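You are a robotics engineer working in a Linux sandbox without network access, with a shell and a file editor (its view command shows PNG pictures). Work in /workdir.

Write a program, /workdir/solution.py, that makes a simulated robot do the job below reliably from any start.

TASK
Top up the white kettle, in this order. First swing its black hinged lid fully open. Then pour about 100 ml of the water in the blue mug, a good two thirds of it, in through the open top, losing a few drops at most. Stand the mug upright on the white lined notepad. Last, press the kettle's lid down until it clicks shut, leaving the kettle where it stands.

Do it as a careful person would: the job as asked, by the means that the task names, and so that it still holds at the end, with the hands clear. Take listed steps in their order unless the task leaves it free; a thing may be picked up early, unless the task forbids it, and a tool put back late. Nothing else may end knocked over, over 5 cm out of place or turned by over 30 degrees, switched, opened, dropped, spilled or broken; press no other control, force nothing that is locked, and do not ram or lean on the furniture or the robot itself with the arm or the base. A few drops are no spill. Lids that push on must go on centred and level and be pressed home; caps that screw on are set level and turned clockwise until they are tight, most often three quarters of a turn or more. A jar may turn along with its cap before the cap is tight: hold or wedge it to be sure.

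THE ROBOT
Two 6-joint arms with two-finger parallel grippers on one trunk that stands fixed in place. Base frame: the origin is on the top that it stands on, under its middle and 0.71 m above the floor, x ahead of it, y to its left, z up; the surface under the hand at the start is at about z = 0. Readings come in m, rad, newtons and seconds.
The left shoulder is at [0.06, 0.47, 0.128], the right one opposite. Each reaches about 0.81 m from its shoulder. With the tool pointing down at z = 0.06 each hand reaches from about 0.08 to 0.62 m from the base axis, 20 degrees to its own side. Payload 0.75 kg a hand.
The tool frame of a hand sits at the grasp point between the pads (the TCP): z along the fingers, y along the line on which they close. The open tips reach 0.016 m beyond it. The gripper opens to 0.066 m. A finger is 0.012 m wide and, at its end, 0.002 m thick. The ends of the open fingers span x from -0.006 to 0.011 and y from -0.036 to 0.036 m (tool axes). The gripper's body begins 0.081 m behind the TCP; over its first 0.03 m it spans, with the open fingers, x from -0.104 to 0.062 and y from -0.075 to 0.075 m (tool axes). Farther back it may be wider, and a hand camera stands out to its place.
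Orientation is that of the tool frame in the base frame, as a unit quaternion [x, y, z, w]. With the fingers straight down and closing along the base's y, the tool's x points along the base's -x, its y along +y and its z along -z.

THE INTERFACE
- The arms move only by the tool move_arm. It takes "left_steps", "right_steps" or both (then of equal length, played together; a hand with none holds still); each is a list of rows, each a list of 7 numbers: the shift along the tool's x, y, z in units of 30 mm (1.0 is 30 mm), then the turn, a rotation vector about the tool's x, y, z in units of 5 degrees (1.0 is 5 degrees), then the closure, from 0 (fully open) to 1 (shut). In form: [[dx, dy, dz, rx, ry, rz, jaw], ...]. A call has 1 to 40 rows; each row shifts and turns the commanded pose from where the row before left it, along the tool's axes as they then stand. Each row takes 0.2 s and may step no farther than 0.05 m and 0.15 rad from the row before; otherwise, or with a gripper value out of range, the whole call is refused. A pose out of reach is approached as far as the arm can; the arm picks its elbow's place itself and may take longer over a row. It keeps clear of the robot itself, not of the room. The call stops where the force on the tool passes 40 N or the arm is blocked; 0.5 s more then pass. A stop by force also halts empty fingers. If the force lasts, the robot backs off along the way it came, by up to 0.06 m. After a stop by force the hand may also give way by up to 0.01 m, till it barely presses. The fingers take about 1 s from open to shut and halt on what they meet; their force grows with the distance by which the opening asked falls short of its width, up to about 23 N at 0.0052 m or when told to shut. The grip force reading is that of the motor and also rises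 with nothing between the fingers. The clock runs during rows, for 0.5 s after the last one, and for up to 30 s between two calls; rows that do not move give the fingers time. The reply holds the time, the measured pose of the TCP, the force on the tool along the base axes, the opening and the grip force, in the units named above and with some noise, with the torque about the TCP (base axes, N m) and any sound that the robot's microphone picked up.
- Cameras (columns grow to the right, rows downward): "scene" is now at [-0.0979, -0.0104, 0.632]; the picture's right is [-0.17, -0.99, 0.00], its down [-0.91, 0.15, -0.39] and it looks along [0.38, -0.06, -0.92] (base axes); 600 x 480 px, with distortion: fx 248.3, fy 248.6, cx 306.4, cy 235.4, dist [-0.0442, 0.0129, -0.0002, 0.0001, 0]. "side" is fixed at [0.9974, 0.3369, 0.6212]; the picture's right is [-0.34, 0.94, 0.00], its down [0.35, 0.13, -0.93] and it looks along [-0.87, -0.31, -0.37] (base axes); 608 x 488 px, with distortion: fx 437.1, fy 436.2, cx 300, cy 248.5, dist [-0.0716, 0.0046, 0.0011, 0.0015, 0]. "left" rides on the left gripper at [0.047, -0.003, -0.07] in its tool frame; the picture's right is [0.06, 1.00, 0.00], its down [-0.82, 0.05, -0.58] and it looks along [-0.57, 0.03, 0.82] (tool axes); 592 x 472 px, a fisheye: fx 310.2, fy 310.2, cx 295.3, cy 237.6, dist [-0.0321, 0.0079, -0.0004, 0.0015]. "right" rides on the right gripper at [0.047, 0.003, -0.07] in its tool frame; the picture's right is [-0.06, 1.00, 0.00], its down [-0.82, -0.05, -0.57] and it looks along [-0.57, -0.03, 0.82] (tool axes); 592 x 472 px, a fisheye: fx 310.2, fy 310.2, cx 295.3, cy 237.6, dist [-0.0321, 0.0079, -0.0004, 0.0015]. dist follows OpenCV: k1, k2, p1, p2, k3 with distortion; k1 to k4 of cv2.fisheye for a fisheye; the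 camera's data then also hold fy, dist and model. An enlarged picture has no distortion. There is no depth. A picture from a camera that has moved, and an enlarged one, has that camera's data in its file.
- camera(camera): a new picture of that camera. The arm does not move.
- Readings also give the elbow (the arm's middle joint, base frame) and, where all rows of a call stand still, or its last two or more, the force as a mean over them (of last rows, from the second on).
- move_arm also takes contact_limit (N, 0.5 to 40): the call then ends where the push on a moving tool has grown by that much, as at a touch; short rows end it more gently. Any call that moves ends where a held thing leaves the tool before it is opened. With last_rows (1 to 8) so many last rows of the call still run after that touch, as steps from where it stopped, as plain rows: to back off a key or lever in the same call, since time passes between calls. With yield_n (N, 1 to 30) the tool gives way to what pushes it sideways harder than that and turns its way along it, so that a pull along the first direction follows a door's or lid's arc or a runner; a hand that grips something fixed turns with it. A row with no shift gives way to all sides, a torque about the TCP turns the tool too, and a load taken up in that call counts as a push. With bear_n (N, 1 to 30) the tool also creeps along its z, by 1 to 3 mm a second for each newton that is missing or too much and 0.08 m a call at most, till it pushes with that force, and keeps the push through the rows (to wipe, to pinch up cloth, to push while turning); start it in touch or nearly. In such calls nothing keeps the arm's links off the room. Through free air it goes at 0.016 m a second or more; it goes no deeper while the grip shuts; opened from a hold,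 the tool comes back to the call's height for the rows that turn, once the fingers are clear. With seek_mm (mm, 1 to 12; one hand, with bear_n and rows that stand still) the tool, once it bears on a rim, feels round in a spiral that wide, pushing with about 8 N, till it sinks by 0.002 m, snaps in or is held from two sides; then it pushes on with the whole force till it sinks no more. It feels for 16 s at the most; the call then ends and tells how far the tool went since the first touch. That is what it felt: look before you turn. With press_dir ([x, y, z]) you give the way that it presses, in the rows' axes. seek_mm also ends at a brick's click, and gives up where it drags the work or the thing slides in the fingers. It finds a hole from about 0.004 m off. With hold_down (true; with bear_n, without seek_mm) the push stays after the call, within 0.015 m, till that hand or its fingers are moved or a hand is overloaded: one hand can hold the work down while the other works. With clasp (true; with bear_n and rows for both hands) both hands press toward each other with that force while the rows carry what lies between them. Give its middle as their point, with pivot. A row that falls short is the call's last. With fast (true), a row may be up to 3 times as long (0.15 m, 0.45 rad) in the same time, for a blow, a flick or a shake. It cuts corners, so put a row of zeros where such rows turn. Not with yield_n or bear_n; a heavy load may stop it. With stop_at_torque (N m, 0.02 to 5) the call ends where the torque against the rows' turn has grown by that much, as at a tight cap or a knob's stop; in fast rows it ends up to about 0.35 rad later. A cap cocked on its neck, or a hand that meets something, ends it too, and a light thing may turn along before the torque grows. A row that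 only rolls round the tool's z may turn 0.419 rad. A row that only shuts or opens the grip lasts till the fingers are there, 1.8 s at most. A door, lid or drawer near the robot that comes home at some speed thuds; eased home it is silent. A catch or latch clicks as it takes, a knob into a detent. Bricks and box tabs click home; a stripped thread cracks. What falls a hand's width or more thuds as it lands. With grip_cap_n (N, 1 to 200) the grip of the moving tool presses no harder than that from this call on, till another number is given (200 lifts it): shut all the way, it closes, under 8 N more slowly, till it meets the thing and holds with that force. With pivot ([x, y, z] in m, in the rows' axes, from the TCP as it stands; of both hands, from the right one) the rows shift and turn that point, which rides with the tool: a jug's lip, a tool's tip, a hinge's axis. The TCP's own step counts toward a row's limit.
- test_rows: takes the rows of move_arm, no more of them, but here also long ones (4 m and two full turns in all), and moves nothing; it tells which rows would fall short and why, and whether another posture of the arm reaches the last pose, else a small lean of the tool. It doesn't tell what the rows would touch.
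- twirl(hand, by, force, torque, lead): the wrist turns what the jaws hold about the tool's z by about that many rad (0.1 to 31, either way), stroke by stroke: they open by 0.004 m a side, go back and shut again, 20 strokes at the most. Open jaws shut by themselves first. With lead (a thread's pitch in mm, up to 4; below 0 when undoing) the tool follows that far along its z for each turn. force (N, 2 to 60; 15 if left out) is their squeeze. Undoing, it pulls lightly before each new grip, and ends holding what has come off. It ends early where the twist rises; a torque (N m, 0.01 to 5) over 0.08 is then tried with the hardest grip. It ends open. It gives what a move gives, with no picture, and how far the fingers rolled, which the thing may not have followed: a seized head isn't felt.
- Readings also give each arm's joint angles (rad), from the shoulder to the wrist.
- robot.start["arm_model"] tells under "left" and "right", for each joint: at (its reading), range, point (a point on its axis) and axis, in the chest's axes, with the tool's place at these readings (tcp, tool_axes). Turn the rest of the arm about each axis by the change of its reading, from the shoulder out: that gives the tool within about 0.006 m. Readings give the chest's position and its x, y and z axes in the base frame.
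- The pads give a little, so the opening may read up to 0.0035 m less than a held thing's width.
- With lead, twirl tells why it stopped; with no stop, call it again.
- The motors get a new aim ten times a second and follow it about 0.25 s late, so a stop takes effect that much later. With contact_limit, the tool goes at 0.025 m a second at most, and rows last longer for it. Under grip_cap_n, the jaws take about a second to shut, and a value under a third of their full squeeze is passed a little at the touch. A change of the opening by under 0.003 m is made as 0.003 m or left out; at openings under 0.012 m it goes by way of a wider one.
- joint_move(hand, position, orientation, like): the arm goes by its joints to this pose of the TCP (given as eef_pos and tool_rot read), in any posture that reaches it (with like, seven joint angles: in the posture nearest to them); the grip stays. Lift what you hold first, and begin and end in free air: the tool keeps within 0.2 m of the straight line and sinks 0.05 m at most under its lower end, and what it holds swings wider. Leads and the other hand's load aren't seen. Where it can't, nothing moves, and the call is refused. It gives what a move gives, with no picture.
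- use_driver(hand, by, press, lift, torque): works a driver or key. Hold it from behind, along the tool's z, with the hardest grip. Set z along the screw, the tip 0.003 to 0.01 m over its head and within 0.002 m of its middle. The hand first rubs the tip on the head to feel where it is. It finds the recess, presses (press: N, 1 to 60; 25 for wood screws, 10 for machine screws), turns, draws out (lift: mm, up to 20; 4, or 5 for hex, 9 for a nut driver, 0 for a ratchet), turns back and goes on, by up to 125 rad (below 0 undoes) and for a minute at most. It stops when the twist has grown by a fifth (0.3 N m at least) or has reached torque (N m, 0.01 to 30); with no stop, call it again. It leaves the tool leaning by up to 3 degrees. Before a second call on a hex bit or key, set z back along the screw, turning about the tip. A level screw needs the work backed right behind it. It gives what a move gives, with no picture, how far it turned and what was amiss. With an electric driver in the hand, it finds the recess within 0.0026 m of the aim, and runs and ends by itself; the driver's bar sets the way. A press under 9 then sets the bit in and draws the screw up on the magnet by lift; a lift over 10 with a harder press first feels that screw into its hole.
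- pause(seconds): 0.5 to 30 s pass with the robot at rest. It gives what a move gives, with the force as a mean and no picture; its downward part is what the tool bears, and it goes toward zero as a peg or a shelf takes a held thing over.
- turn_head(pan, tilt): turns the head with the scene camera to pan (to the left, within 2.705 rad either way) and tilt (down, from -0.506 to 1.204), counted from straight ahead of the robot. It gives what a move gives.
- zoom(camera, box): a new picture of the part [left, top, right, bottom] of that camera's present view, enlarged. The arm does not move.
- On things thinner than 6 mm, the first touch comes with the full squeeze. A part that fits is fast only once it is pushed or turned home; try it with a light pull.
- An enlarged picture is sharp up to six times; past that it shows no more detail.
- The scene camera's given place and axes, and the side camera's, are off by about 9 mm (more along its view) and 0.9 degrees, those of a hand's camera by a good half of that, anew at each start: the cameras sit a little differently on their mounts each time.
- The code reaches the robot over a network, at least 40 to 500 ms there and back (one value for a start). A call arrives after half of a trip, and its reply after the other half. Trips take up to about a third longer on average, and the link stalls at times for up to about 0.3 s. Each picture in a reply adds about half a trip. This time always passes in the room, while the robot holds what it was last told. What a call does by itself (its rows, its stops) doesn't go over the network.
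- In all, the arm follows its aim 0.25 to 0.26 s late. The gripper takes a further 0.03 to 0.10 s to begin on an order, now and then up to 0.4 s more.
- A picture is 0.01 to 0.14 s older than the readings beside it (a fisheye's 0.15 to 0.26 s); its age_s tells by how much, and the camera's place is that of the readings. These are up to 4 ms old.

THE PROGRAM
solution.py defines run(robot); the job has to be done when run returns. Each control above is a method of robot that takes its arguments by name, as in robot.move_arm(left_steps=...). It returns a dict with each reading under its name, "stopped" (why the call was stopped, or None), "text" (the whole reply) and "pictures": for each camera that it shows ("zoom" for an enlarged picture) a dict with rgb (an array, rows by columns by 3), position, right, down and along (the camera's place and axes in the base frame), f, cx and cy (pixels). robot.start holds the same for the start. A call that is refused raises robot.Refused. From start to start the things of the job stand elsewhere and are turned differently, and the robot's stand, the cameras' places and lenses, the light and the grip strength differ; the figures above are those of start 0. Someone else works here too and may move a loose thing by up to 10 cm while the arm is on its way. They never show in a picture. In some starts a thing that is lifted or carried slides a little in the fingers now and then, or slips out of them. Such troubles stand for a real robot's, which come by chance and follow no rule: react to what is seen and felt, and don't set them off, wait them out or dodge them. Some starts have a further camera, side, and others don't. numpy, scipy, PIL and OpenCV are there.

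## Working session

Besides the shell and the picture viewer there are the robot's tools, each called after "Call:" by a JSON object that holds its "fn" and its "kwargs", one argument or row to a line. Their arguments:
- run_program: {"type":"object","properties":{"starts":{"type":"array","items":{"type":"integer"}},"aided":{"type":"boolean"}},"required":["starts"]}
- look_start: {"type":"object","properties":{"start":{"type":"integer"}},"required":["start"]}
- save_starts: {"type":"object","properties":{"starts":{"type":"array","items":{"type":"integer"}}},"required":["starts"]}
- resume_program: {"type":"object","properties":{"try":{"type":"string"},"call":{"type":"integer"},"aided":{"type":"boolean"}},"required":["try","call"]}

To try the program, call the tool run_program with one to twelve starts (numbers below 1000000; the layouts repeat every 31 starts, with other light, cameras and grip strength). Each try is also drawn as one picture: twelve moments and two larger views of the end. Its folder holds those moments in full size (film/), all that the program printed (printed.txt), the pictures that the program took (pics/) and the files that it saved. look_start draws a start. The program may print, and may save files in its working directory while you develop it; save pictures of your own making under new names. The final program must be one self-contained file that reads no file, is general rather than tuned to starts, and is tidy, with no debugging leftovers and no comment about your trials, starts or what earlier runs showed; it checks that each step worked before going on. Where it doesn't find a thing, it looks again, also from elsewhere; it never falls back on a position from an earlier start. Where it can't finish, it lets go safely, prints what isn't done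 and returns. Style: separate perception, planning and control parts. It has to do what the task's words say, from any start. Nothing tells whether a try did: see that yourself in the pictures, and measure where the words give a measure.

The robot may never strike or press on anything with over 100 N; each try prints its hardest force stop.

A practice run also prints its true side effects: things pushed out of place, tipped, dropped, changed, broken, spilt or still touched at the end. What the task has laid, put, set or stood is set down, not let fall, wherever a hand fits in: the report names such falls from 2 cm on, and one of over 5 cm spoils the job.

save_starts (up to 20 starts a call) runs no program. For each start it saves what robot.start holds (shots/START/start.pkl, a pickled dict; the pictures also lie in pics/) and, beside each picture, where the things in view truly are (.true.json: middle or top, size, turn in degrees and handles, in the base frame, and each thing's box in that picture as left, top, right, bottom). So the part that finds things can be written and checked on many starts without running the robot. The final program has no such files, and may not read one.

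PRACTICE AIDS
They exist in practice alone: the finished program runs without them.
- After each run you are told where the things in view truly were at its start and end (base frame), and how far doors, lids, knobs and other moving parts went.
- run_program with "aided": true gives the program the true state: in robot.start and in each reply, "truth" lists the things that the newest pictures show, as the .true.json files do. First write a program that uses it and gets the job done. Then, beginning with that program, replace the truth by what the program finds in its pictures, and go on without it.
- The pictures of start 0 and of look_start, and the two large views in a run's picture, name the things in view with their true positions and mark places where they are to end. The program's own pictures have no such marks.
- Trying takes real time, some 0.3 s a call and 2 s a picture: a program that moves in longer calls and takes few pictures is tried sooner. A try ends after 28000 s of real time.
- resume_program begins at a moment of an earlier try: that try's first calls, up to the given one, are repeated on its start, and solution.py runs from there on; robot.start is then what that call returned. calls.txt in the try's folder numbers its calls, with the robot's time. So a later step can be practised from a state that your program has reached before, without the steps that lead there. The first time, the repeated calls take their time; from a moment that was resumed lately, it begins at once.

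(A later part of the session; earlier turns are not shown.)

```bash
cd /workdir && cat src/c_camera.py src/c_outlines.py
```

```text
# =====================================================================================
# Perception: cameras, and fitting the outline of a known shape to a picture
# =====================================================================================

BLUE, DARK = 0, 1  # the picture channels in which edges are sought


class View:
    """A picture together with its camera."""

    def __init__(self, picture):
        self.rgb = picture["rgb"]
        self.size = np.array(self.rgb.shape[1::-1])
        axes = np.stack([picture["right"], picture["down"], picture["along"]], 1)
        self.pose = pose(picture["position"], Rotation.from_matrix(axes).as_rotvec())
        self.focal = np.array([picture["f"], picture.get("fy", picture["f"])])
        self.centre = np.array([picture["cx"], picture["cy"]])
        self.dist = picture.get("dist")
        self.fisheye = picture.get("model") == "fisheye"
        self.uncover()
        smooth = cv2.GaussianBlur(self.rgb.astype(np.float32), (0, 0), 0.8)
        red, blue = smooth[..., 0], smooth[..., 2]
        grey = smooth.mean(2)
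        self.channels = [(blue - red) / (blue + red + 20) / 0.12, -grey / np.float32(0.17 * np.percentile(grey, 85) + 1)]

    @property
    def eye(self):
        return self.pose[:3, 3]

    def project(self, points):
        local = (np.asarray(points, float) - self.eye) @ self.pose[:3, :3]
        k = self.dist
        if self.fisheye:
            r = radius_of(local) + 1e-9
            a = np.arctan2(r, local[..., 2])
            gain = a * np.polyval([k[3], k[2], k[1], k[0], 1], a * a) / r
            return local[..., :2] * gain[..., None] * self.focal + self.centre
        flat = local[..., :2] / np.maximum(local[..., 2:], 1e-3)
        if k is not None:
            x, y = flat[..., 0], flat[..., 1]
            r2 = np.minimum(x * x + y * y, 4.0)
            gain = np.polyval([k[4], k[1], k[0], 1], r2)
            flat = np.stack([x * gain + 2 * k[2] * x * y + k[3] * (r2 + 2 * x * x),
                             y * gain + 2 * k[3] * x * y + k[2] * (r2 + 2 * y * y)], -1)
        return flat * self.focal + self.centre

    def uncover(self):
        """Marks nothing as hidden but a fisheye's blind corners."""
        rows, columns = np.indices(self.rgb.shape[:2])
        corners = np.hypot(columns - self.centre[0], rows - self.centre[1]) > self.focal[0]
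        self.hidden = (corners & self.fisheye).astype(np.float32)

    def hide(self, points):
        """Marks the convex hull of the points as blocking the sight."""
        points = points[carry(inverse(self.pose), points)[:, 2] > (-0.05 if self.fisheye else 0.01)]
        if len(points) < 3:
            return
        hull = cv2.convexHull(np.clip(self.project(points), -3000, 3000).astype(np.int32))
        cv2.fillConvexPoly(self.hidden, hull, 1)
        cv2.polylines(self.hidden, [hull], True, 1, 7)

    def hide_balls(self, spheres):
        ring = heading(np.arange(12) * 30 * DEG) @ self.pose[:3, :3].T
        for sphere in spheres:
            self.hide(sphere[:3] + 1.15 * sphere[3] * ring)

    def shows(self, pixels, margin=3):
        inside = ((pixels > margin) & (pixels < self.size - 1 - margin)).all(-1)
        return inside & (sample(self.hidden, pixels) < 0.5)

    def values(self, channel, pixels):
        """Channel values at pixels; the last axis but one runs along the channel numbers."""
        out = np.zeros(pixels.shape[:-1], np.float32)
        for number, image in enumerate(self.channels):
            mine = channel == number
            if mine.any():
                out[..., mine] = sample(image, pixels[..., mine, :])
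        return out


def sample(image, pixels):
    grid = np.clip(pixels, -1e4, 1e4).astype(np.float32).reshape(-1, pixels.shape[-2], 2)
    out = cv2.remap(image, grid[..., 0], grid[..., 1], cv2.INTER_LINEAR, borderMode=cv2.BORDER_REPLICATE)
    return out.reshape(pixels.shape[:-1] + image.shape[2:])


class Edges:
    """Points on the edges that a thing shows to an eye, in the thing's own frame.

    Each has a tangent and a normal that points to the side where its channel is lower."""

    def __init__(self, eye):
        self.eye = eye
        self.point = self.tangent = self.normal = np.zeros((0, 3))
        self.channel, self.handle = np.zeros(0, int), np.zeros(0, bool)

    def add(self, channel, centre, tangent, side, radius=0.0, keep=None, handle=False):
        """Adds the silhouette, on the given side, of a tube along the centre points."""
        tangent = unit(np.broadcast_to(tangent, centre.shape))
        sight = self.eye - centre
        sight = sight - tangent * (sight * tangent).sum(1, keepdims=True)
        normal = np.cross(tangent, unit(sight))
        normal *= np.where((normal * side).sum(1, keepdims=True) < 0, -1, 1)
        radius = np.reshape(radius, (-1, 1))
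        lean = np.minimum(radius / np.linalg.norm(sight, axis=1, keepdims=True), 0.99)
        point = centre + radius * (normal * np.sqrt(1 - lean**2) + unit(sight) * lean)
        seen = np.ones(len(point), bool) if keep is None else keep(point, normal)
        self.point = np.r_[self.point, point[seen]]
        self.tangent = np.r_[self.tangent, tangent[seen]]
        self.normal = np.r_[self.normal, normal[seen]]
        self.channel = np.r_[self.channel, np.full(seen.sum(), channel)]
        self.handle = np.r_[self.handle, np.full(seen.sum(), handle)]

    def add_arc(self, channel, radius, height, bearings, side=(1, 0), tube=0.0, frame=np.eye(4), keep=None):
        """Adds part of a ring round the frame's z axis; side is (outward, upward)."""
        out, up = heading(bearings) @ frame[:3, :3].T, frame[:3, 2]
        centre = frame[:3, 3] + out * radius + up * height
        self.add(channel, centre, np.cross(up, out), side[0] * out + side[1] * up, tube, keep)

    def add_handle(self, channel, centre, radius, keep):
        """Adds both silhouettes of a bent tube."""
        tangent = np.gradient(centre, axis=0)
        for side in (1, -1):
            self.add(channel, centre, tangent, side * np.cross(tangent, self.eye - centre), radius, keep, handle=True)

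    def rays(self, points, lengths):
        """Samples along the lines of sight through the points, by their way toward the eye."""
        return points + lengths[:, None, None] * unit(self.eye - points)


def edges_for(view, shape, where):
    return shape(carry(inverse(where), view.eye))


def steps_across(view, edges, poses, reach, stride=1):
    """For each pose and edge point: the picture's step across it, from -1 to 1, and whether it is in sight."""
    point, normal, channel = edges.point[::stride], edges.normal[::stride], edges.channel[::stride]
    inner = view.project(carry(poses, point - reach * normal))
    outer = view.project(carry(poses, point + reach * normal))
    return np.tanh(view.values(channel, inner) - view.values(channel, outer)), view.shows(inner) & view.shows(outer)


def contrast(view, edges, poses, reach, stride=1):
    """How well the picture agrees with the edges at each of the poses, from -1 to 1."""
    step, shown = steps_across(view, edges, poses, reach, stride)
    return (step * shown).mean(-1)


def search(view, shape, guess, doubt, count=600):
    """Random search round a guess for the pose at which a shape's outline stands out most.

    doubt is the covariance of the step from the guess to the truth."""
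    rng = np.random.default_rng(0)
    root = np.linalg.cholesky(doubt)
    draws = np.r_[np.zeros((1, 6)), rng.normal(size=(3 * count, 6))]
    for reach in (0.012, 0.009, 0.007, 0.005, 0.004, 0.003, 0.002, 0.0015, 0.001):
        edges = edges_for(view, shape, nudged(guess, root @ draws[0]))
        score = contrast(view, edges, nudged(guess, draws @ root.T), reach) - 0.003 * (draws**2).sum(1)
        elite = draws[np.argsort(-score)[:30]]
        picks = rng.integers(0, len(elite), (3, count))
        scale = root.T @ np.diag((reach * np.repeat([0.4, 8], 3)) ** -2.0) @ root
        jitter = rng.normal(size=(count, 6)) @ np.linalg.inv(np.linalg.cholesky(scale + np.eye(6)))
        draws = np.r_[elite, elite[picks[0] // 2] + 0.5 * (elite[picks[1]] - elite[picks[2]]) + jitter]
    return nudged(guess, root @ draws[0])


def locate_edges(view, edges, where, span):
    """Looks across each edge point. Returns pixels, unit normals, offsets found and their validity."""
    pixel = view.project(carry(where, edges.point))
    along = unit(view.project(carry(where, edges.point + 1e-4 * edges.tangent)) - pixel)
    across = along[:, ::-1] * [1, -1]
    outward = view.project(carry(where, edges.point + 1e-4 * edges.normal)) - pixel
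    across *= np.where((across * outward).sum(1, keepdims=True) < 0, -1, 1)
    offsets = np.arange(-span - 1, span + 1.01, 0.5)
    profile = view.values(edges.channel, pixel + offsets[:, None, None] * across)
    drop, offsets = profile[:-4] - profile[4:], offsets[2:-2]
    best = np.argmax(drop * (1 - 0.6 * (offsets[:, None] / span) ** 2), 0).clip(1, len(offsets) - 2)
    before, peak, after = (drop[best + k, np.arange(len(best))] for k in (-1, 0, 1))
    found = offsets[best] + np.clip(0.25 * (before - after) / np.minimum(before - 2 * peak + after, -1e-6), -0.5, 0.5)
    valid = (peak > 0.15) & view.shows(pixel) & view.shows(pixel + found[:, None] * across)
    return pixel, across, found, valid


class Fit:
    """A fitted pose with its covariance. Of the edge points in sight, hits tells which lie on true edges."""

    def __init__(self, where, doubt, hits, handle):
        self.pose, self.doubt = where, doubt
        self.count, self.share = hits.sum(), hits.sum() / max(len(hits), 1)
        self.handle_share = hits[handle].mean() if handle.sum() >= 8 else 1.0
        self.good = self.count >= 15 and self.share >= max(0.6, 0.9 - 0.01 * self.count) and self.handle_share >= 0.4


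def fit_shape(view, shape, guess, doubt):
    """Finds a shape's outline near a guess."""
    fits = [pull_in(view, shape, where, guess, doubt) for where in (guess, search(view, shape, guess, doubt))]
    return max(fits, key=lambda fit: fit.count * fit.share)


def pull_in(view, shape, where, guess, doubt):
    """Pulls a shape's outline from a pose onto the picture's edges."""
    sureness = np.linalg.inv(doubt)
    for span in (8, 6, 4, 3, 3):
        edges = edges_for(view, shape, where)
        pixel, across, found, valid = locate_edges(view, edges, where, span)
        moved = view.project(carry(nudged(where, np.eye(6) * 1e-5), edges.point))
        slope = ((moved - pixel) * across).sum(-1).T / 1e-5
        step, off = np.zeros(6), difference(guess, where)
        for scale in np.array([1.0, 0.6, 0.4, 0.3, 0.3]) * span:
            weight = 0.3 * valid / (1 + ((found - slope @ step) / scale) ** 2) ** 2
            normal = (slope.T * weight) @ slope + sureness
            step = np.linalg.solve(normal, (slope.T * weight) @ found - sureness @ off)
        where = nudged(where, step)
    tolerance = 1.0 + 0.0005 * view.focal[0] / np.linalg.norm(carry(where, edges.point) - view.eye, axis=1)
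    hits, shown = valid & (np.abs(found - slope @ step) < tolerance), view.shows(pixel)
    return Fit(where, np.linalg.inv(normal), hits[shown], edges.handle[shown])


def likely_places(view, shape, spots, count=5):
    """The upright poses on these spots at which a shape's outline stands out most, best first."""
    poses = pose(spots[:, None], np.arange(24)[:, None] * 15 * DEG * Z).reshape(-1, 4, 4)
    eyes = carry(inverse(poses), view.eye)
    cells = np.round(eyes[:, :2] / (0.25 * view.eye[2])) @ [1, 1000]
    score = np.zeros(len(poses))
    for cell in np.unique(cells):
        mine = np.flatnonzero(cells == cell)
        score[mine] = contrast(view, shape(eyes[mine].mean(0)), poses[mine], 0.009, stride=2)
    places = []
    for _ in range(count):
        places.append(poses[np.argmax(score)])
        apart, turned = distance(places[-1], poses)
        score[(apart < 0.04) & (turned < 0.6)] = -1
    return places


# =====================================================================================
# Perception: the outlines of the things. A shape turns an eye's place into Edges.
# =====================================================================================

FINGER_HULL = np.array([(0, 0, 0.016), (0.011, 0, 0.016), (0.0095, 0.003, 0.016), (0.016, 0.017, -0.015),
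                        (0.022, 0.04, -0.033), (0.03, 0.045, -0.05), (0.03, 0, -0.05), (-0.03, 0, -0.058),
                        (-0.03, 0.045, -0.058), (-0.017, 0.002, -0.03)])


def all_round(count):
    return np.linspace(0, 2 * np.pi, count, endpoint=False)


def hoops(*rings):
    """Points on level rings, each given by its radius and height."""
    return np.concatenate([radius * heading(all_round(16)) + height * Z for radius, height in rings])


MUG_HULLS = [hoops((0.038, 0), (0.04, MUG_HEIGHT)), np.r_[MUG_HANDLE * [1.1, 1, 1] + 0.009 * Y, MUG_HANDLE * [1.1, 1, 1] - 0.009 * Y]]


def kettle_hulls(lid_angle):
    handle = kettle_handle_line() * [1.1, 1, 1.06]
    return [np.r_[hoops((0.079, 0), (0.059, KETTLE_HEIGHT)), [(-0.08, 0, KETTLE_HEIGHT)]],
            np.r_[handle + 0.012 * Y, handle - 0.012 * Y], carry(lid_at(lid_angle), hoops((0.058, 0.195), (0.03, 0.225)))]


def mirrored(points, gap):
    """Points of a finger, for both fingers."""
    return [(points + Y * gap / 2) * [1, side, 1] for side in (1, -1)]


def finger_shape(gap):
    lines = [((0.0095, 0.002, 0.016), (0.0157, 0.0154, -0.015), 14, X + Z),
             ((0, 0, 0.016), (-0.0171, 0.0047, -0.03), 16, -Y), ((0.011, 0, 0.016), (0, 0, 0.016), 4, -Y)]

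    def shape(eye):
        edges = Edges(eye)
        for first, last, count, side in lines:
            for line, flip in zip(mirrored(np.linspace(first, last, count + 2)[1:-1], gap), (1, -1)):
                edges.add(DARK, line, line[-1] - line[0], side * [1, flip, 1])
        return edges

    return shape


def mug_shape(eye):
    edges, near = Edges(eye), bearing(eye)
    handle, squeeze = between(MUG_HANDLE, 2), np.array([1, HANDLE_SECTION[0] / HANDLE_SECTION[1], 1])

    def beside_handle(points, normals):
        beside = points + 0.001 * normals
        misses = np.cross((handle[:, None] - beside) * squeeze, unit((eye - beside) * squeeze))
        return np.linalg.norm(misses, axis=-1).min(0) > HANDLE_SECTION[0]

    close = np.linalg.norm(eye - MUG_HEIGHT * Z) < 0.14
    rim, outside = all_round(100 if close else 60), radius_of(eye) / (0.0369 + 0.022 * eye[2])
    edges.add_arc(BLUE, 0.0374, MUG_HEIGHT, rim, side=(-1, 0))
    if close:
        edges.add_arc(BLUE, 0.0382, MUG_HEIGHT - 0.001, rim[outside * np.cos(rim - near) < 0.9], tube=0.001, keep=beside_handle)
    if outside > 1.1:
        z = np.linspace(0.012, 0.088, 16)
        for side in (1, -1):
            edges.add(BLUE, z[:, None] * Z, Z, heading(near + side * np.pi / 2), 0.0369 + 0.022 * z, beside_handle)
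        front = np.linspace(-0.8, 0.8, 20) * np.arccos(0.037 / radius_of(eye))
        edges.add_arc(BLUE, 0.034, 0.0057, near + front, side=(1, -1), tube=0.003, keep=beside_handle)

    def beside_all(points, normals):
        rays = edges.rays(points, np.arange(-0.12, 0.12, 0.004))
        return beside_handle(points, normals) & ((radius_of(rays) > 0.041) | (np.abs(rays[..., 2] - 0.0475) > 0.049)).all(0)

    tangent = np.gradient(handle, axis=0)[2:-2]
    across = unit(np.cross(tangent, (eye - handle[2:-2]) * squeeze)) / squeeze * HANDLE_SECTION[0]
    for side in (across, -across):
        edges.add(BLUE, handle[2:-2] + side, tangent, side, keep=beside_all, handle=True)
    return edges


def kettle_handle_line():
    bend = np.linspace(0, np.pi / 2, 5)
    line = np.r_[np.linspace([0.069, 0.179], [0.0934, 0.179], 3, endpoint=False),
                 [0.0934, 0.1523] + 0.0267 * np.c_[np.sin(bend), np.cos(bend)],
                 np.linspace([0.1201, 0.1523], [0.1248, 0.0759], 9)[1:-1],
                 [0.0908, 0.0759] + 0.034 * np.c_[np.cos(bend), -np.sin(bend)], [[0.086, 0.0419]]]
    return np.insert(line, 1, 0, axis=1)


def kettle_shape(lid_angle, body=True):
    """The black parts of the kettle, with the lid at this angle; or of the lid alone."""
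    lid, handle = lid_at(lid_angle), kettle_handle_line()

    def shape(eye):
        edges = Edges(eye)

        def against_light(points, normals, margin=0.0025, mouth_is_dark=True):
            """Whether the edge is in sight, with nothing black beside it."""
            beside = points + margin * normals
            rays = edges.rays(beside, np.arange(-0.15, 0.15, 0.0025))
            dark = ((from_lid(carry(inverse(lid), rays)) < 0) | (from_kettle_handle(rays) < 0)).any(0)
            if mouth_is_dark and eye[2] > KETTLE_HEIGHT + 0.001:
                hit = beside + (eye - beside) * (0.195 - beside[:, 2:]) / (eye[2] - beside[:, 2:])
                dark |= (radius_of(hit) < 0.054) | (radius_of(hit + 0.05 * X) < 0.025)
            return ~dark & (from_kettle_body(edges.rays(points, np.arange(0.008, 0.2, 0.004))) > -0.002).all(0)

        rim = np.linspace(-2.33, 2.33, 50)
        edges.add_arc(DARK, 0.055, 0.1982, rim, tube=0.0035, frame=lid, keep=against_light)
        edges.add_arc(DARK, 0.038, 0.2069, all_round(20), (0.2, 1), frame=lid, keep=against_light)
        edges.add_arc(DARK, 0.006, 0.2213, all_round(16), (1, 0.5), 0.0055, lid @ pose(-0.015 * X), against_light)
        if lid_angle > 0.5:
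            edges.add_arc(DARK, 0.053, 0.1937, rim[::2], (1, -1), frame=lid, keep=against_light)
            cut = carry(lid, np.linspace([-0.0435, -0.033, 0.2], [-0.0435, 0.033, 0.2], 10))
            edges.add(DARK, cut, Y, -lid[:3, 0], keep=against_light)
        if not body:
            return edges
        rise = unit(eye - KETTLE_HEIGHT * Z)[2]
        if rise > 0.3:
            turns = all_round(64)
            spout = 0.0201 * np.exp(-(np.abs(turns - np.pi) / 0.309) ** 1.91)
            mouth = heading(turns) * (0.0552 + spout)[:, None] + 0.1954 * Z
            edges.add(DARK, mouth, np.roll(mouth, -1, 0) - np.roll(mouth, 1, 0), heading(turns),
                      keep=lambda p, n: against_light(p, n, mouth_is_dark=False) & ((p[:, 0] < -0.046) | (lid_angle > 0.5)))
        edges.add_handle(DARK, handle, np.linspace(0.0115, 0.0105, len(handle)), lambda p, n: against_light(p, n, 0.005))
        if unit(eye - 0.077 * heading(bearing(eye)))[2] < 0.93:
            front = bearing(eye) + np.linspace(-1.1, 1.1, 20)
            edges.add_arc(DARK, 0.076, 0.001, front, (1, -1), keep=against_light)
            edges.add_arc(DARK, 0.0775, 0.0186, front, (-1, 1), keep=against_light)
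        return edges

    return shape


def pad_shape(eye):
    """The edges of the top sheet, which is lighter than what lies round it."""
    edges = Edges(eye)
    corners = np.array([(1, 1, 2), (-1, 1, 2), (-1, -1, 2), (1, -1, 2)]) * PAD_SIZE / 2
    for first, last in zip(corners, np.roll(corners, 1, 0)):
        edges.add(DARK, np.linspace(first, last, 24)[2:-2], last - first, -(first + last) * [1, 1, 0])
    return edges
```

```bash
cd /workdir && cat src/d_survey.py src/d_water.py src/e_room.py
```

```text
# =====================================================================================
# Perception: the survey, a Kalman filter over the robot's own errors and the things' places
# =====================================================================================

MIDDLE = {"kettle": 0.17 * Z, "mug": 0.07 * Z, "pad": 0.01 * Z}  # of what pictures show of each thing


def spread_of(metres, degrees):
    return np.r_[np.broadcast_to(metres, 3), np.broadcast_to(degrees, 3) * DEG]


def on_table(metres, degrees):
    """The doubt about a thing that stands upright at a known height."""
    return spread_of([metres, metres, 0], [0, 0, degrees])


class Survey:
    """The joints read with offsets, and the arms' stands and the cameras sit a little off.

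    Every fitted outline tells something about these errors as well as about the thing."""

    def __init__(self, start):
        self.slots, self.anchors = {}, {}
        self.state, self.jitter, self.doubt = np.zeros(0), np.zeros(0), np.zeros((0, 0))
        self.read, self.gap, self.mounts = {}, {}, {}
        self.holder, self.lid, self.clicked = None, 0.0, False
        self.take_readings(start)
        self.forget("scene", spread_of([0.007, 0.007, 0.012], 0.7), spread_of(0.0005, 0.05))
        for hand in HANDS:
            self.forget((hand, "joints"), np.array([1.2, 0.5, 0.5, 2.5, 2.5, 2.5]) * DEG, np.repeat([0.1, 0.15], 3) * DEG)
            self.forget((hand, "stand"), [0.01, 0.01, 0.001], np.full(3, 0.0002))
            self.forget((hand, "mount"), spread_of(0.005, 0.45), spread_of(0.0003, 0.1))
            self.mounts[hand] = inverse(tool_at(SHOULDER[hand], self.read[hand])) @ View(start["pictures"][hand]).pose

    def take_readings(self, reply):
        for hand in HANDS:
            tool = pose(reply[hand + "_eef_pos"], Rotation.from_quat(reply[hand + "_tool_rot"]).as_rotvec())
            self.read[hand], self.gap[hand] = joints_for(SHOULDER[hand], tool), reply[hand + "_finger_gap"]
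        self.clicked |= any(line.startswith("heard") and "click" in line for line in reply.get("text", "").splitlines())

    def forget(self, name, spread, jitter):
        """Starts a block of the state afresh. Jitter is the part that differs from picture to picture."""
        if name not in self.slots:
            size = len(spread)
            self.slots[name] = slice(len(self.state), len(self.state) + size)
            self.state, self.jitter, self.doubt = (np.pad(a, (0, size)) for a in (self.state, self.jitter, self.doubt))
        slot = self.slots[name]
        self.state[slot], self.jitter[slot], self.doubt[slot], self.doubt[:, slot] = 0, jitter, 0, 0
        self.loosen(name, spread)

    def loosen(self, name, spread):
        self.doubt[self.slots[name], self.slots[name]] += np.diag(np.square(spread))

    def put(self, name, anchor, spread):
        """Supposes a thing at this pose: in the base frame or, for the held mug, in the tool's."""
        self.anchors[name] = anchor
        self.forget(name, spread, spread_of(0.0005, 0.4))

    def part(self, name, state=None):
        return (self.state if state is None else state)[..., self.slots[name]]

    def shoulder(self, hand, state=None):
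        return SHOULDER[hand] + self.part((hand, "stand"), state)

    def joints(self, hand):
        return self.read[hand] + self.part((hand, "joints"))

    def tool(self, hand, state=None, read=None):
        read = self.read[hand] if read is None else read
        return tool_at(self.shoulder(hand, state), read + self.part((hand, "joints"), state))

    def mount(self, hand, state=None):
        return self.mounts[hand] @ stepped(self.part((hand, "mount"), state))

    def place(self, name, state=None):
        own = self.anchors[name] @ pose(MIDDLE[name]) @ stepped(self.part(name, state)) @ pose(-MIDDLE[name])
        return self.tool(self.holder, state) @ own if name == "mug" and self.holder else own

    def grip(self):
        """The pose of the tool in the frame of the mug that it holds."""
        return inverse(self.place("mug")) @ self.tool(self.holder)

    def take_mug(self, hand):
        self.put("mug", inverse(self.tool(hand)) @ self.place("mug"), spread_of(0.003, 3))
        self.holder = hand

    def allow_slip(self, extent):
        """The pinched wall may have slid along the fingers, round the mug's axis, or swung between the pads."""
        grip, angle = self.grip(), 4 * DEG * np.sqrt(extent)
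        slips = [pose(0.004 * extent * grip[:3, 2]), spin(Z, angle), spin(grip[:3, 1], angle, carry(grip, 0.005 * Z))]
        steps = difference(pose(MIDDLE["mug"]), np.array(slips) @ pose(MIDDLE["mug"]))
        self.doubt[self.slots["mug"], self.slots["mug"]] += steps.T @ steps
        self.loosen("mug", extent * spread_of(0.0002, 0.2))

    def leave_mug(self, height):
        self.put("mug", standing(self.place("mug"), height), on_table(0.006, 4))
        self.holder = None

    def shape(self, name):
        return {"kettle": kettle_shape(self.lid), "mug": mug_shape, "pad": pad_shape}[name]

    def view(self, camera, picture):
        """Wraps a picture; its camera's pose becomes a function of the state."""
        view = View(picture)
        given, view.name = view.pose, camera
        if camera == "scene":
            view.camera = lambda state: given @ stepped(self.part("scene", state))
        else:
            self.read[camera] = read = joints_for(SHOULDER[camera], given @ inverse(self.mounts[camera]))
            view.camera = lambda state: self.tool(camera, state, read) @ self.mount(camera, state)
        view.pose = view.camera(self.state)
        return view

    def mask(self, view, name):
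        """Marks what stands between the camera and the named thing."""
        view.pose = view.camera(self.state)
        view.uncover()
        for hand in HANDS:
            if view.name == hand:
                for finger in mirrored(FINGER_HULL, self.gap[hand]):
                    view.hide(carry(self.tool(hand), finger))
            elif view.name == "scene":
                view.hide_balls(arm_balls(self.shoulder(hand), self.joints(hand), finger_balls(self.gap[hand])))
        away = {other: np.linalg.norm(carry(self.place(other), MIDDLE[other]) - view.eye) for other in self.anchors}
        for other, hulls in (("mug", MUG_HULLS), ("kettle", kettle_hulls(self.lid))):
            in_front = name in ("pad", "table") or away.get(other, 0) < away.get(name, 0) or (other == "mug" and self.holder)
            if other in away and other != name and in_front:
                for hull in hulls:
                    view.hide(carry(self.place(other), hull))

    def fit(self, view, shape, place):
        """Fits a shape whose pose is a function of the state. Returns the fit and a call that adopts it."""
        view.pose = view.camera(self.state)
        guess, trials = place(self.state), self.state + 1e-5 * np.eye(len(self.state))
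        slope = difference(guess, view.pose @ inverse(view.camera(trials)) @ place(trials)).T / 1e-5
        doubt = slope @ (self.doubt + np.diag(self.jitter**2)) @ slope.T
        fit = fit_shape(view, shape, guess, doubt)

        def adopt():
            gain = self.doubt @ slope.T @ np.linalg.inv(doubt)
            self.state = self.state + gain @ difference(guess, fit.pose)
            self.doubt = self.doubt - gain @ (doubt - fit.doubt) @ gain.T
            view.pose = view.camera(self.state)

        return fit, adopt

    def observe_fingers(self, view):
        """Learns where a hand's camera sits from the outline of its own fingers."""
        fit, adopt = self.fit(view, finger_shape(self.gap[view.name]), lambda state: self.tool(view.name, state))
        if fit.good and fit.count >= 30:
            adopt()

    def observe(self, view, name):
        """Learns from a picture of a thing. Tells whether the thing is about where it was supposed."""
        self.mask(view, name)
        fit, adopt = self.fit(view, self.shape(name), lambda state: self.place(name, state))
        if fit.good:
            adopt()
        return fit.good

    def in_sight(self, view, name):
        """Whether a picture would show enough of a thing to tell if it is still there."""
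        self.mask(view, name)
        where = self.place(name)
        return view.shows(view.project(carry(where, edges_for(view, self.shape(name), where).point))).sum() >= 25

    def observe_loosely(self, view, name):
        """The same for a thing that may have been nudged."""
        before = self.snapshot()
        self.loosen(name, on_table(0.008, 5))
        if not self.observe(view, name):
            self.restore(before)
            return False
        return True

    def find(self, view, name, spots, lids=None):
        """Seeks a standing thing on these spots, however it is turned. Tells whether it is there."""
        before, best = self.snapshot(), (0.0, None, None)
        self.anchors.pop(name, None)
        self.mask(view, name)
        for self.lid in lids or [self.lid]:
            for place in likely_places(view, self.shape(name), spots):
                self.put(name, place, on_table(0.015, 9))
                fit, _ = self.fit(view, self.shape(name), lambda state: self.place(name, state))
                score = (fit.good and fit.count >= 30) * contrast(view, edges_for(view, self.shape(name), fit.pose), fit.pose, 0.003)
                if score > best[0]:
                    best = (score, standing(fit.pose, place[2, 3]), self.lid)
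        if best[1] is not None:
            self.lid = best[2]
            self.put(name, best[1], on_table(0.03, 9))
            if self.observe(view, name):
                return True
        self.restore(before)
        return False

    def snapshot(self):
        return {key: copy.copy(value) for key, value in vars(self).items()}

    def restore(self, snapshot):
        vars(self).update(snapshot)


# =====================================================================================
# Perception: the water in the mug, the lid's angle and bare spots on the table
# =====================================================================================

MUG_FLOOR = 0.007


def bore(height):
    """The mug's inner radius."""
    return 0.0328 + 0.022 * height


def water_below(level, tilt=0.0):
    """The ml under a plane that meets the mug's wall at this level on the side that it tilts to."""
    heights = np.linspace(MUG_FLOOR, level, 200)
    radius = bore(heights)
    chord = np.clip((bore(level) - (level - heights) / np.tan(tilt + 1e-9)) / radius, -1, 1)
    return 1e6 * (level - MUG_FLOOR) * np.mean(radius**2 * (np.arccos(chord) - chord * np.sqrt(1 - chord**2)))


def tilt_holding(ml):
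    """The tilt at which the mug holds just this much."""
    tilts = np.linspace(88, 20, 69) * DEG
    return np.interp(ml, [water_below(MUG_HEIGHT, tilt) for tilt in tilts], tilts)


def water_seen(view, mug):
    """The ml in a nearly upright mug, or None. Its inner wall looks bluer under the waterline."""
    eye, up = carry(inverse(mug), view.eye), mug[2, :3]
    out = heading(bearing(eye) + np.pi + np.linspace(-1.2, 1.2, 90))
    levels = np.arange(MUG_FLOOR, 0.072, 0.00025)[:, None]
    heights = levels - bore(levels) * (out @ up) / up[2]
    wall = bore(heights)[..., None] * out + heights[..., None] * Z
    pixels = view.project(carry(mug, wall))
    through = wall + (eye - wall) * ((MUG_HEIGHT - heights) / (eye[2] - heights))[..., None]
    shown = view.shows(pixels) & (radius_of(through) < 0.033)
    blue, reach = uniform_filter1d(sample(view.channels[BLUE], pixels), 8, axis=0), 6
    both = shown[: -2 * reach] & shown[2 * reach:]
    steps = (np.clip(blue[: -2 * reach] - blue[2 * reach:], -1, 1) * both).sum(1) / (both.sum(1) + 3)
    best = np.argmax(steps)
    if steps[best] < 0.08:
        return None
    weights = np.maximum(steps - 0.6 * steps[best], 0) * (np.abs(np.arange(len(steps)) - best) < 2 * reach)
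    return water_below(np.average(levels[reach:-reach, 0], weights=weights))


def lid_angle_seen(views, kettle, supposed):
    """The angle at which the lid stands, 0 if it is down, or None if the pictures do not tell.

    A raised lid's outline is sought only beside the kettle's top and handle, which are black either way."""
    for view in views:
        for hull in kettle_hulls(0.0)[1:]:
            view.hide(carry(kettle, hull))
    angles, agreement, counts = np.arange(60, 88, 2) * DEG, [], []
    for angle in angles:
        shape = kettle_shape(angle, body=False)
        step, shown = np.hstack([steps_across(view, edges_for(view, shape, kettle), kettle, 0.002) for view in views])
        agreement.append(step @ shown / (shown.sum() + 5) * (1 + 0.15 * (abs(angle - supposed) < DEG)))
        counts.append(shown.sum())
    if max(agreement) > 0.45:
        return angles[np.argmax(agreement)]
    return 0.0 if min(counts[-4:]) >= 12 and max(agreement) < 0.25 else None


class Table:
    """A map of where the table has been seen to be bare."""

    CELL = 0.005
    POINTS = np.stack(np.meshgrid(np.arange(-0.12, 0.62, CELL), np.arange(-0.6, 0.6, CELL), 0, indexing="ij"), -1)[:, :, 0]

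    def __init__(self):
        self.bare = np.zeros(self.POINTS.shape[:2], bool)
        self.margins = np.zeros(self.bare.shape)

    def learn(self, view, mug, pad):
        """Clutter is darker than the top round it, or of another hue. Hidden parts stay as they were known."""
        pixels = view.project(self.POINTS)
        shown, departures = view.shows(pixels), []
        for image in view.channels:
            values = sample(image, pixels)
            values = np.where(shown, values - np.median(values[shown]), 0)
            usual = cv2.medianBlur((128 + 20 * values).clip(0, 255).astype(np.uint8), 51) / 20 - 6.4
            departures.append(values - usual.clip(-1, 1))
        self.bare = np.where(shown, np.abs(departures[BLUE]) + np.maximum(departures[DARK], 0) < 1.3, self.bare)
        self.bare |= (np.abs(carry(inverse(pad), self.POINTS)[..., :2]) < PAD_SIZE[:2] / 2 + 0.015).all(-1)
        for way in ([] if mug is None else [0.04 * Z, (view.eye - self.POINTS) * 0.08 / view.eye[2]]):
            self.bare |= from_mug(carry(inverse(mug), self.POINTS + way)) < 0.022
        self.margins = self.CELL * distance_transform_edt(np.pad(self.bare, 1))[1:-1, 1:-1]

    def margin(self, points):
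        """How far the bare top reaches round the spots under these points."""
        cells = np.rint((points - self.POINTS[0, 0])[..., :2] / self.CELL).astype(int).clip(0, np.subtract(self.bare.shape, 1))
        return self.margins[cells[..., 0], cells[..., 1]]


# =====================================================================================
# Planning: the room's obstacles, and routes between them
# =====================================================================================

CLUTTER_TOP = 0.075  # small things on the table are lower than this
LIFT = 0.04  # the mug is carried this high over bare table, since the less it can fall, the better
JOINT_WEIGHTS = np.array([1, 1, 1, 0.4, 0.4, 0.3])  # how much each joint's turn adds to a route's length


class Room:
    """What an arm has to keep clear of. A thing that is None is left out.

    Everything under the floor counts as taken, save where a map of the table shows it bare."""

    def __init__(self, kettle=None, lid=None, mug=None, other=None, floor=CLUTTER_TOP, table=None):
        self.kettle, self.lid, self.mug, self.other, self.floor, self.table = kettle, lid, mug, other, floor, table

    def but(self, **changes):
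        return Room(**{**vars(self), **changes})

    def gaps(self, p):
        """The signed distances of points from the nearest obstacle."""
        found = [from_robot(p), corner(0.68 - p[..., 0], p[..., 2] - 0.24)]
        if self.floor is not None and self.table is not None:
            found += [p[..., 2], corner(self.table.margin(p), p[..., 2] - self.floor)]
        elif self.floor is not None:
            found.append(p[..., 2] - self.floor)
        if self.kettle is not None:
            local = carry(inverse(self.kettle), p)
            found += [from_kettle_body(local), from_kettle_handle(local), from_kettle_switch(local)]
            if self.lid is not None:
                found.append(from_lid(carry(inverse(lid_at(self.lid)), local)))
        if self.mug is not None:
            found.append(from_mug(carry(inverse(self.mug), p)))
        if self.other is not None:
            found += [from_rod(p, a, b) - radius for a, b, radius in self.other]
        return np.min(found, 0)

    def clearance(self, spheres):
        return (self.gaps(spheres[..., :3]) - spheres[..., 3]).min(-1)


def rods_of(shoulder, joints):
    """A coarse hull of an arm at rest."""
    upper, fore, tool = links(shoulder, joints)
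    return [(fore[:3, 3], carry(tool, -HAND * Z), 0.05), (carry(tool, -0.14 * Z), carry(tool, -0.08 * Z), 0.125)]


def postures_round(shoulder, start, goal, count, grip):
    """Random postures at all distances from the straight way between two. With a grip, half hold the mug low."""
    rng = np.random.default_rng(count)
    tools = tool_at(shoulder, start + rng.uniform(-0.2, 1.2, (count, 1)).clip(0, 1) * (goal - start))
    steps = rng.uniform(0.1, 1, (count, 1)) * rng.normal(size=(count, 6)) * [0.2, 0.2, 0.12, 0.3, 0.3, 0.5]
    tools = pose(tools[:, :3, 3] + steps[:, :3], steps[:, 3:]) @ pose(-tools[:, :3, 3]) @ tools
    if grip is not None:
        tools[::2] = standing(tools[::2] @ inverse(grip), LIFT + 0.002) @ grip
    return joints_for(shoulder, tools)


def exposure(mugs):
    """For how much of a way the mug is high in the air, in about the units of a route's length."""
    apart, turned = distance(mugs[..., :-1, :, :], mugs[..., 1:, :, :])
    return (np.maximum(apart / 0.04, turned / 0.175) * np.clip((mugs[..., 1:, 2, 3] - LIFT - 0.01) / 0.04, 0, 1)).sum(-1)


def cheapest_route(legs, costs, size):
    """The nodes from the first to the second along these legs, or none at all."""
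    free = np.isfinite(costs)
    graph = csr_matrix((costs[free], tuple(legs[free].T)), shape=(size, size))
    onward = dijkstra(graph, directed=False, indices=1, return_predecessors=True)[1]
    route = [0]
    while onward[route[-1]] >= 0:
        route.append(onward[route[-1]])
    return np.array(route if route[-1] == 1 else [], int)


def plan_route(shoulder, start, goal, room, tool_balls, grip=None):
    """Joint waypoints from start to goal that keep well clear of the room, or None.

    Near its ends a route may be as tight as they are. A mug held by a grip stays low and nearly upright."""
    ends = np.array([start, goal])
    tight = room.clearance(arm_balls(shoulder, ends, tool_balls)) - 0.004
    least_freedom = min(0.0, freedom(ends).min() - 0.02)

    def mugs_at(joints):
        return tool_at(shoulder, joints) @ inverse(grip)

    def passable(joints, margin):
        away = np.linalg.norm(tool_at(shoulder, joints)[..., None, :3, 3] - tool_at(shoulder, ends)[:, :3, 3], axis=-1)
        clear = room.clearance(arm_balls(shoulder, joints, tool_balls)) >= np.minimum((tight + 0.2 * away).min(-1), margin)
        level = grip is None or tilt_of(mugs_at(joints)) <= max(30 * DEG, tilt_of(mugs_at(ends)).max() + 0.02)
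        return clear & level & (freedom(joints) >= least_freedom)

    def cost(legs, steps, margin):
        joints = between(legs, steps)
        length = 0.05 + np.linalg.norm((legs[:, 1] - legs[:, 0]) * JOINT_WEIGHTS, axis=1)
        return np.where(passable(joints, margin).all(-1), length + (0 if grip is None else exposure(mugs_at(joints))), np.inf)

    def route_along(nodes, legs, steps, margin):
        costs = [cost(nodes[batch], steps, margin) for batch in np.array_split(legs, 1 + len(legs) * steps // 2000)]
        return cheapest_route(legs, np.concatenate(costs), len(nodes))

    if passable(between(ends, 40), 0.032).all() and (grip is None or exposure(mugs_at(between(ends, 40))) < 1):
        return ends
    for count, margin in ((600, 0.032), (2000, 0.028), (3000, 0.02)):
        nodes = postures_round(shoulder, start, goal, count, grip)
        nodes = np.r_[ends, nodes[passable(nodes, margin + 0.005)]]
        ranks = cdist(nodes * JOINT_WEIGHTS, nodes * JOINT_WEIGHTS).argsort(1).argsort(1)
        near = ranks <= np.where(np.arange(len(nodes)) < 2, count // 5, 8)[:, None]
        route = route_along(nodes, np.argwhere(np.triu(near | near.T, 1)), 6, margin)
        if len(route):
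            route = route_along(nodes, route[np.transpose(np.triu_indices(len(route), 1))], 30, margin - 0.003)
        if len(route):
            return nodes[route]
    return None
```

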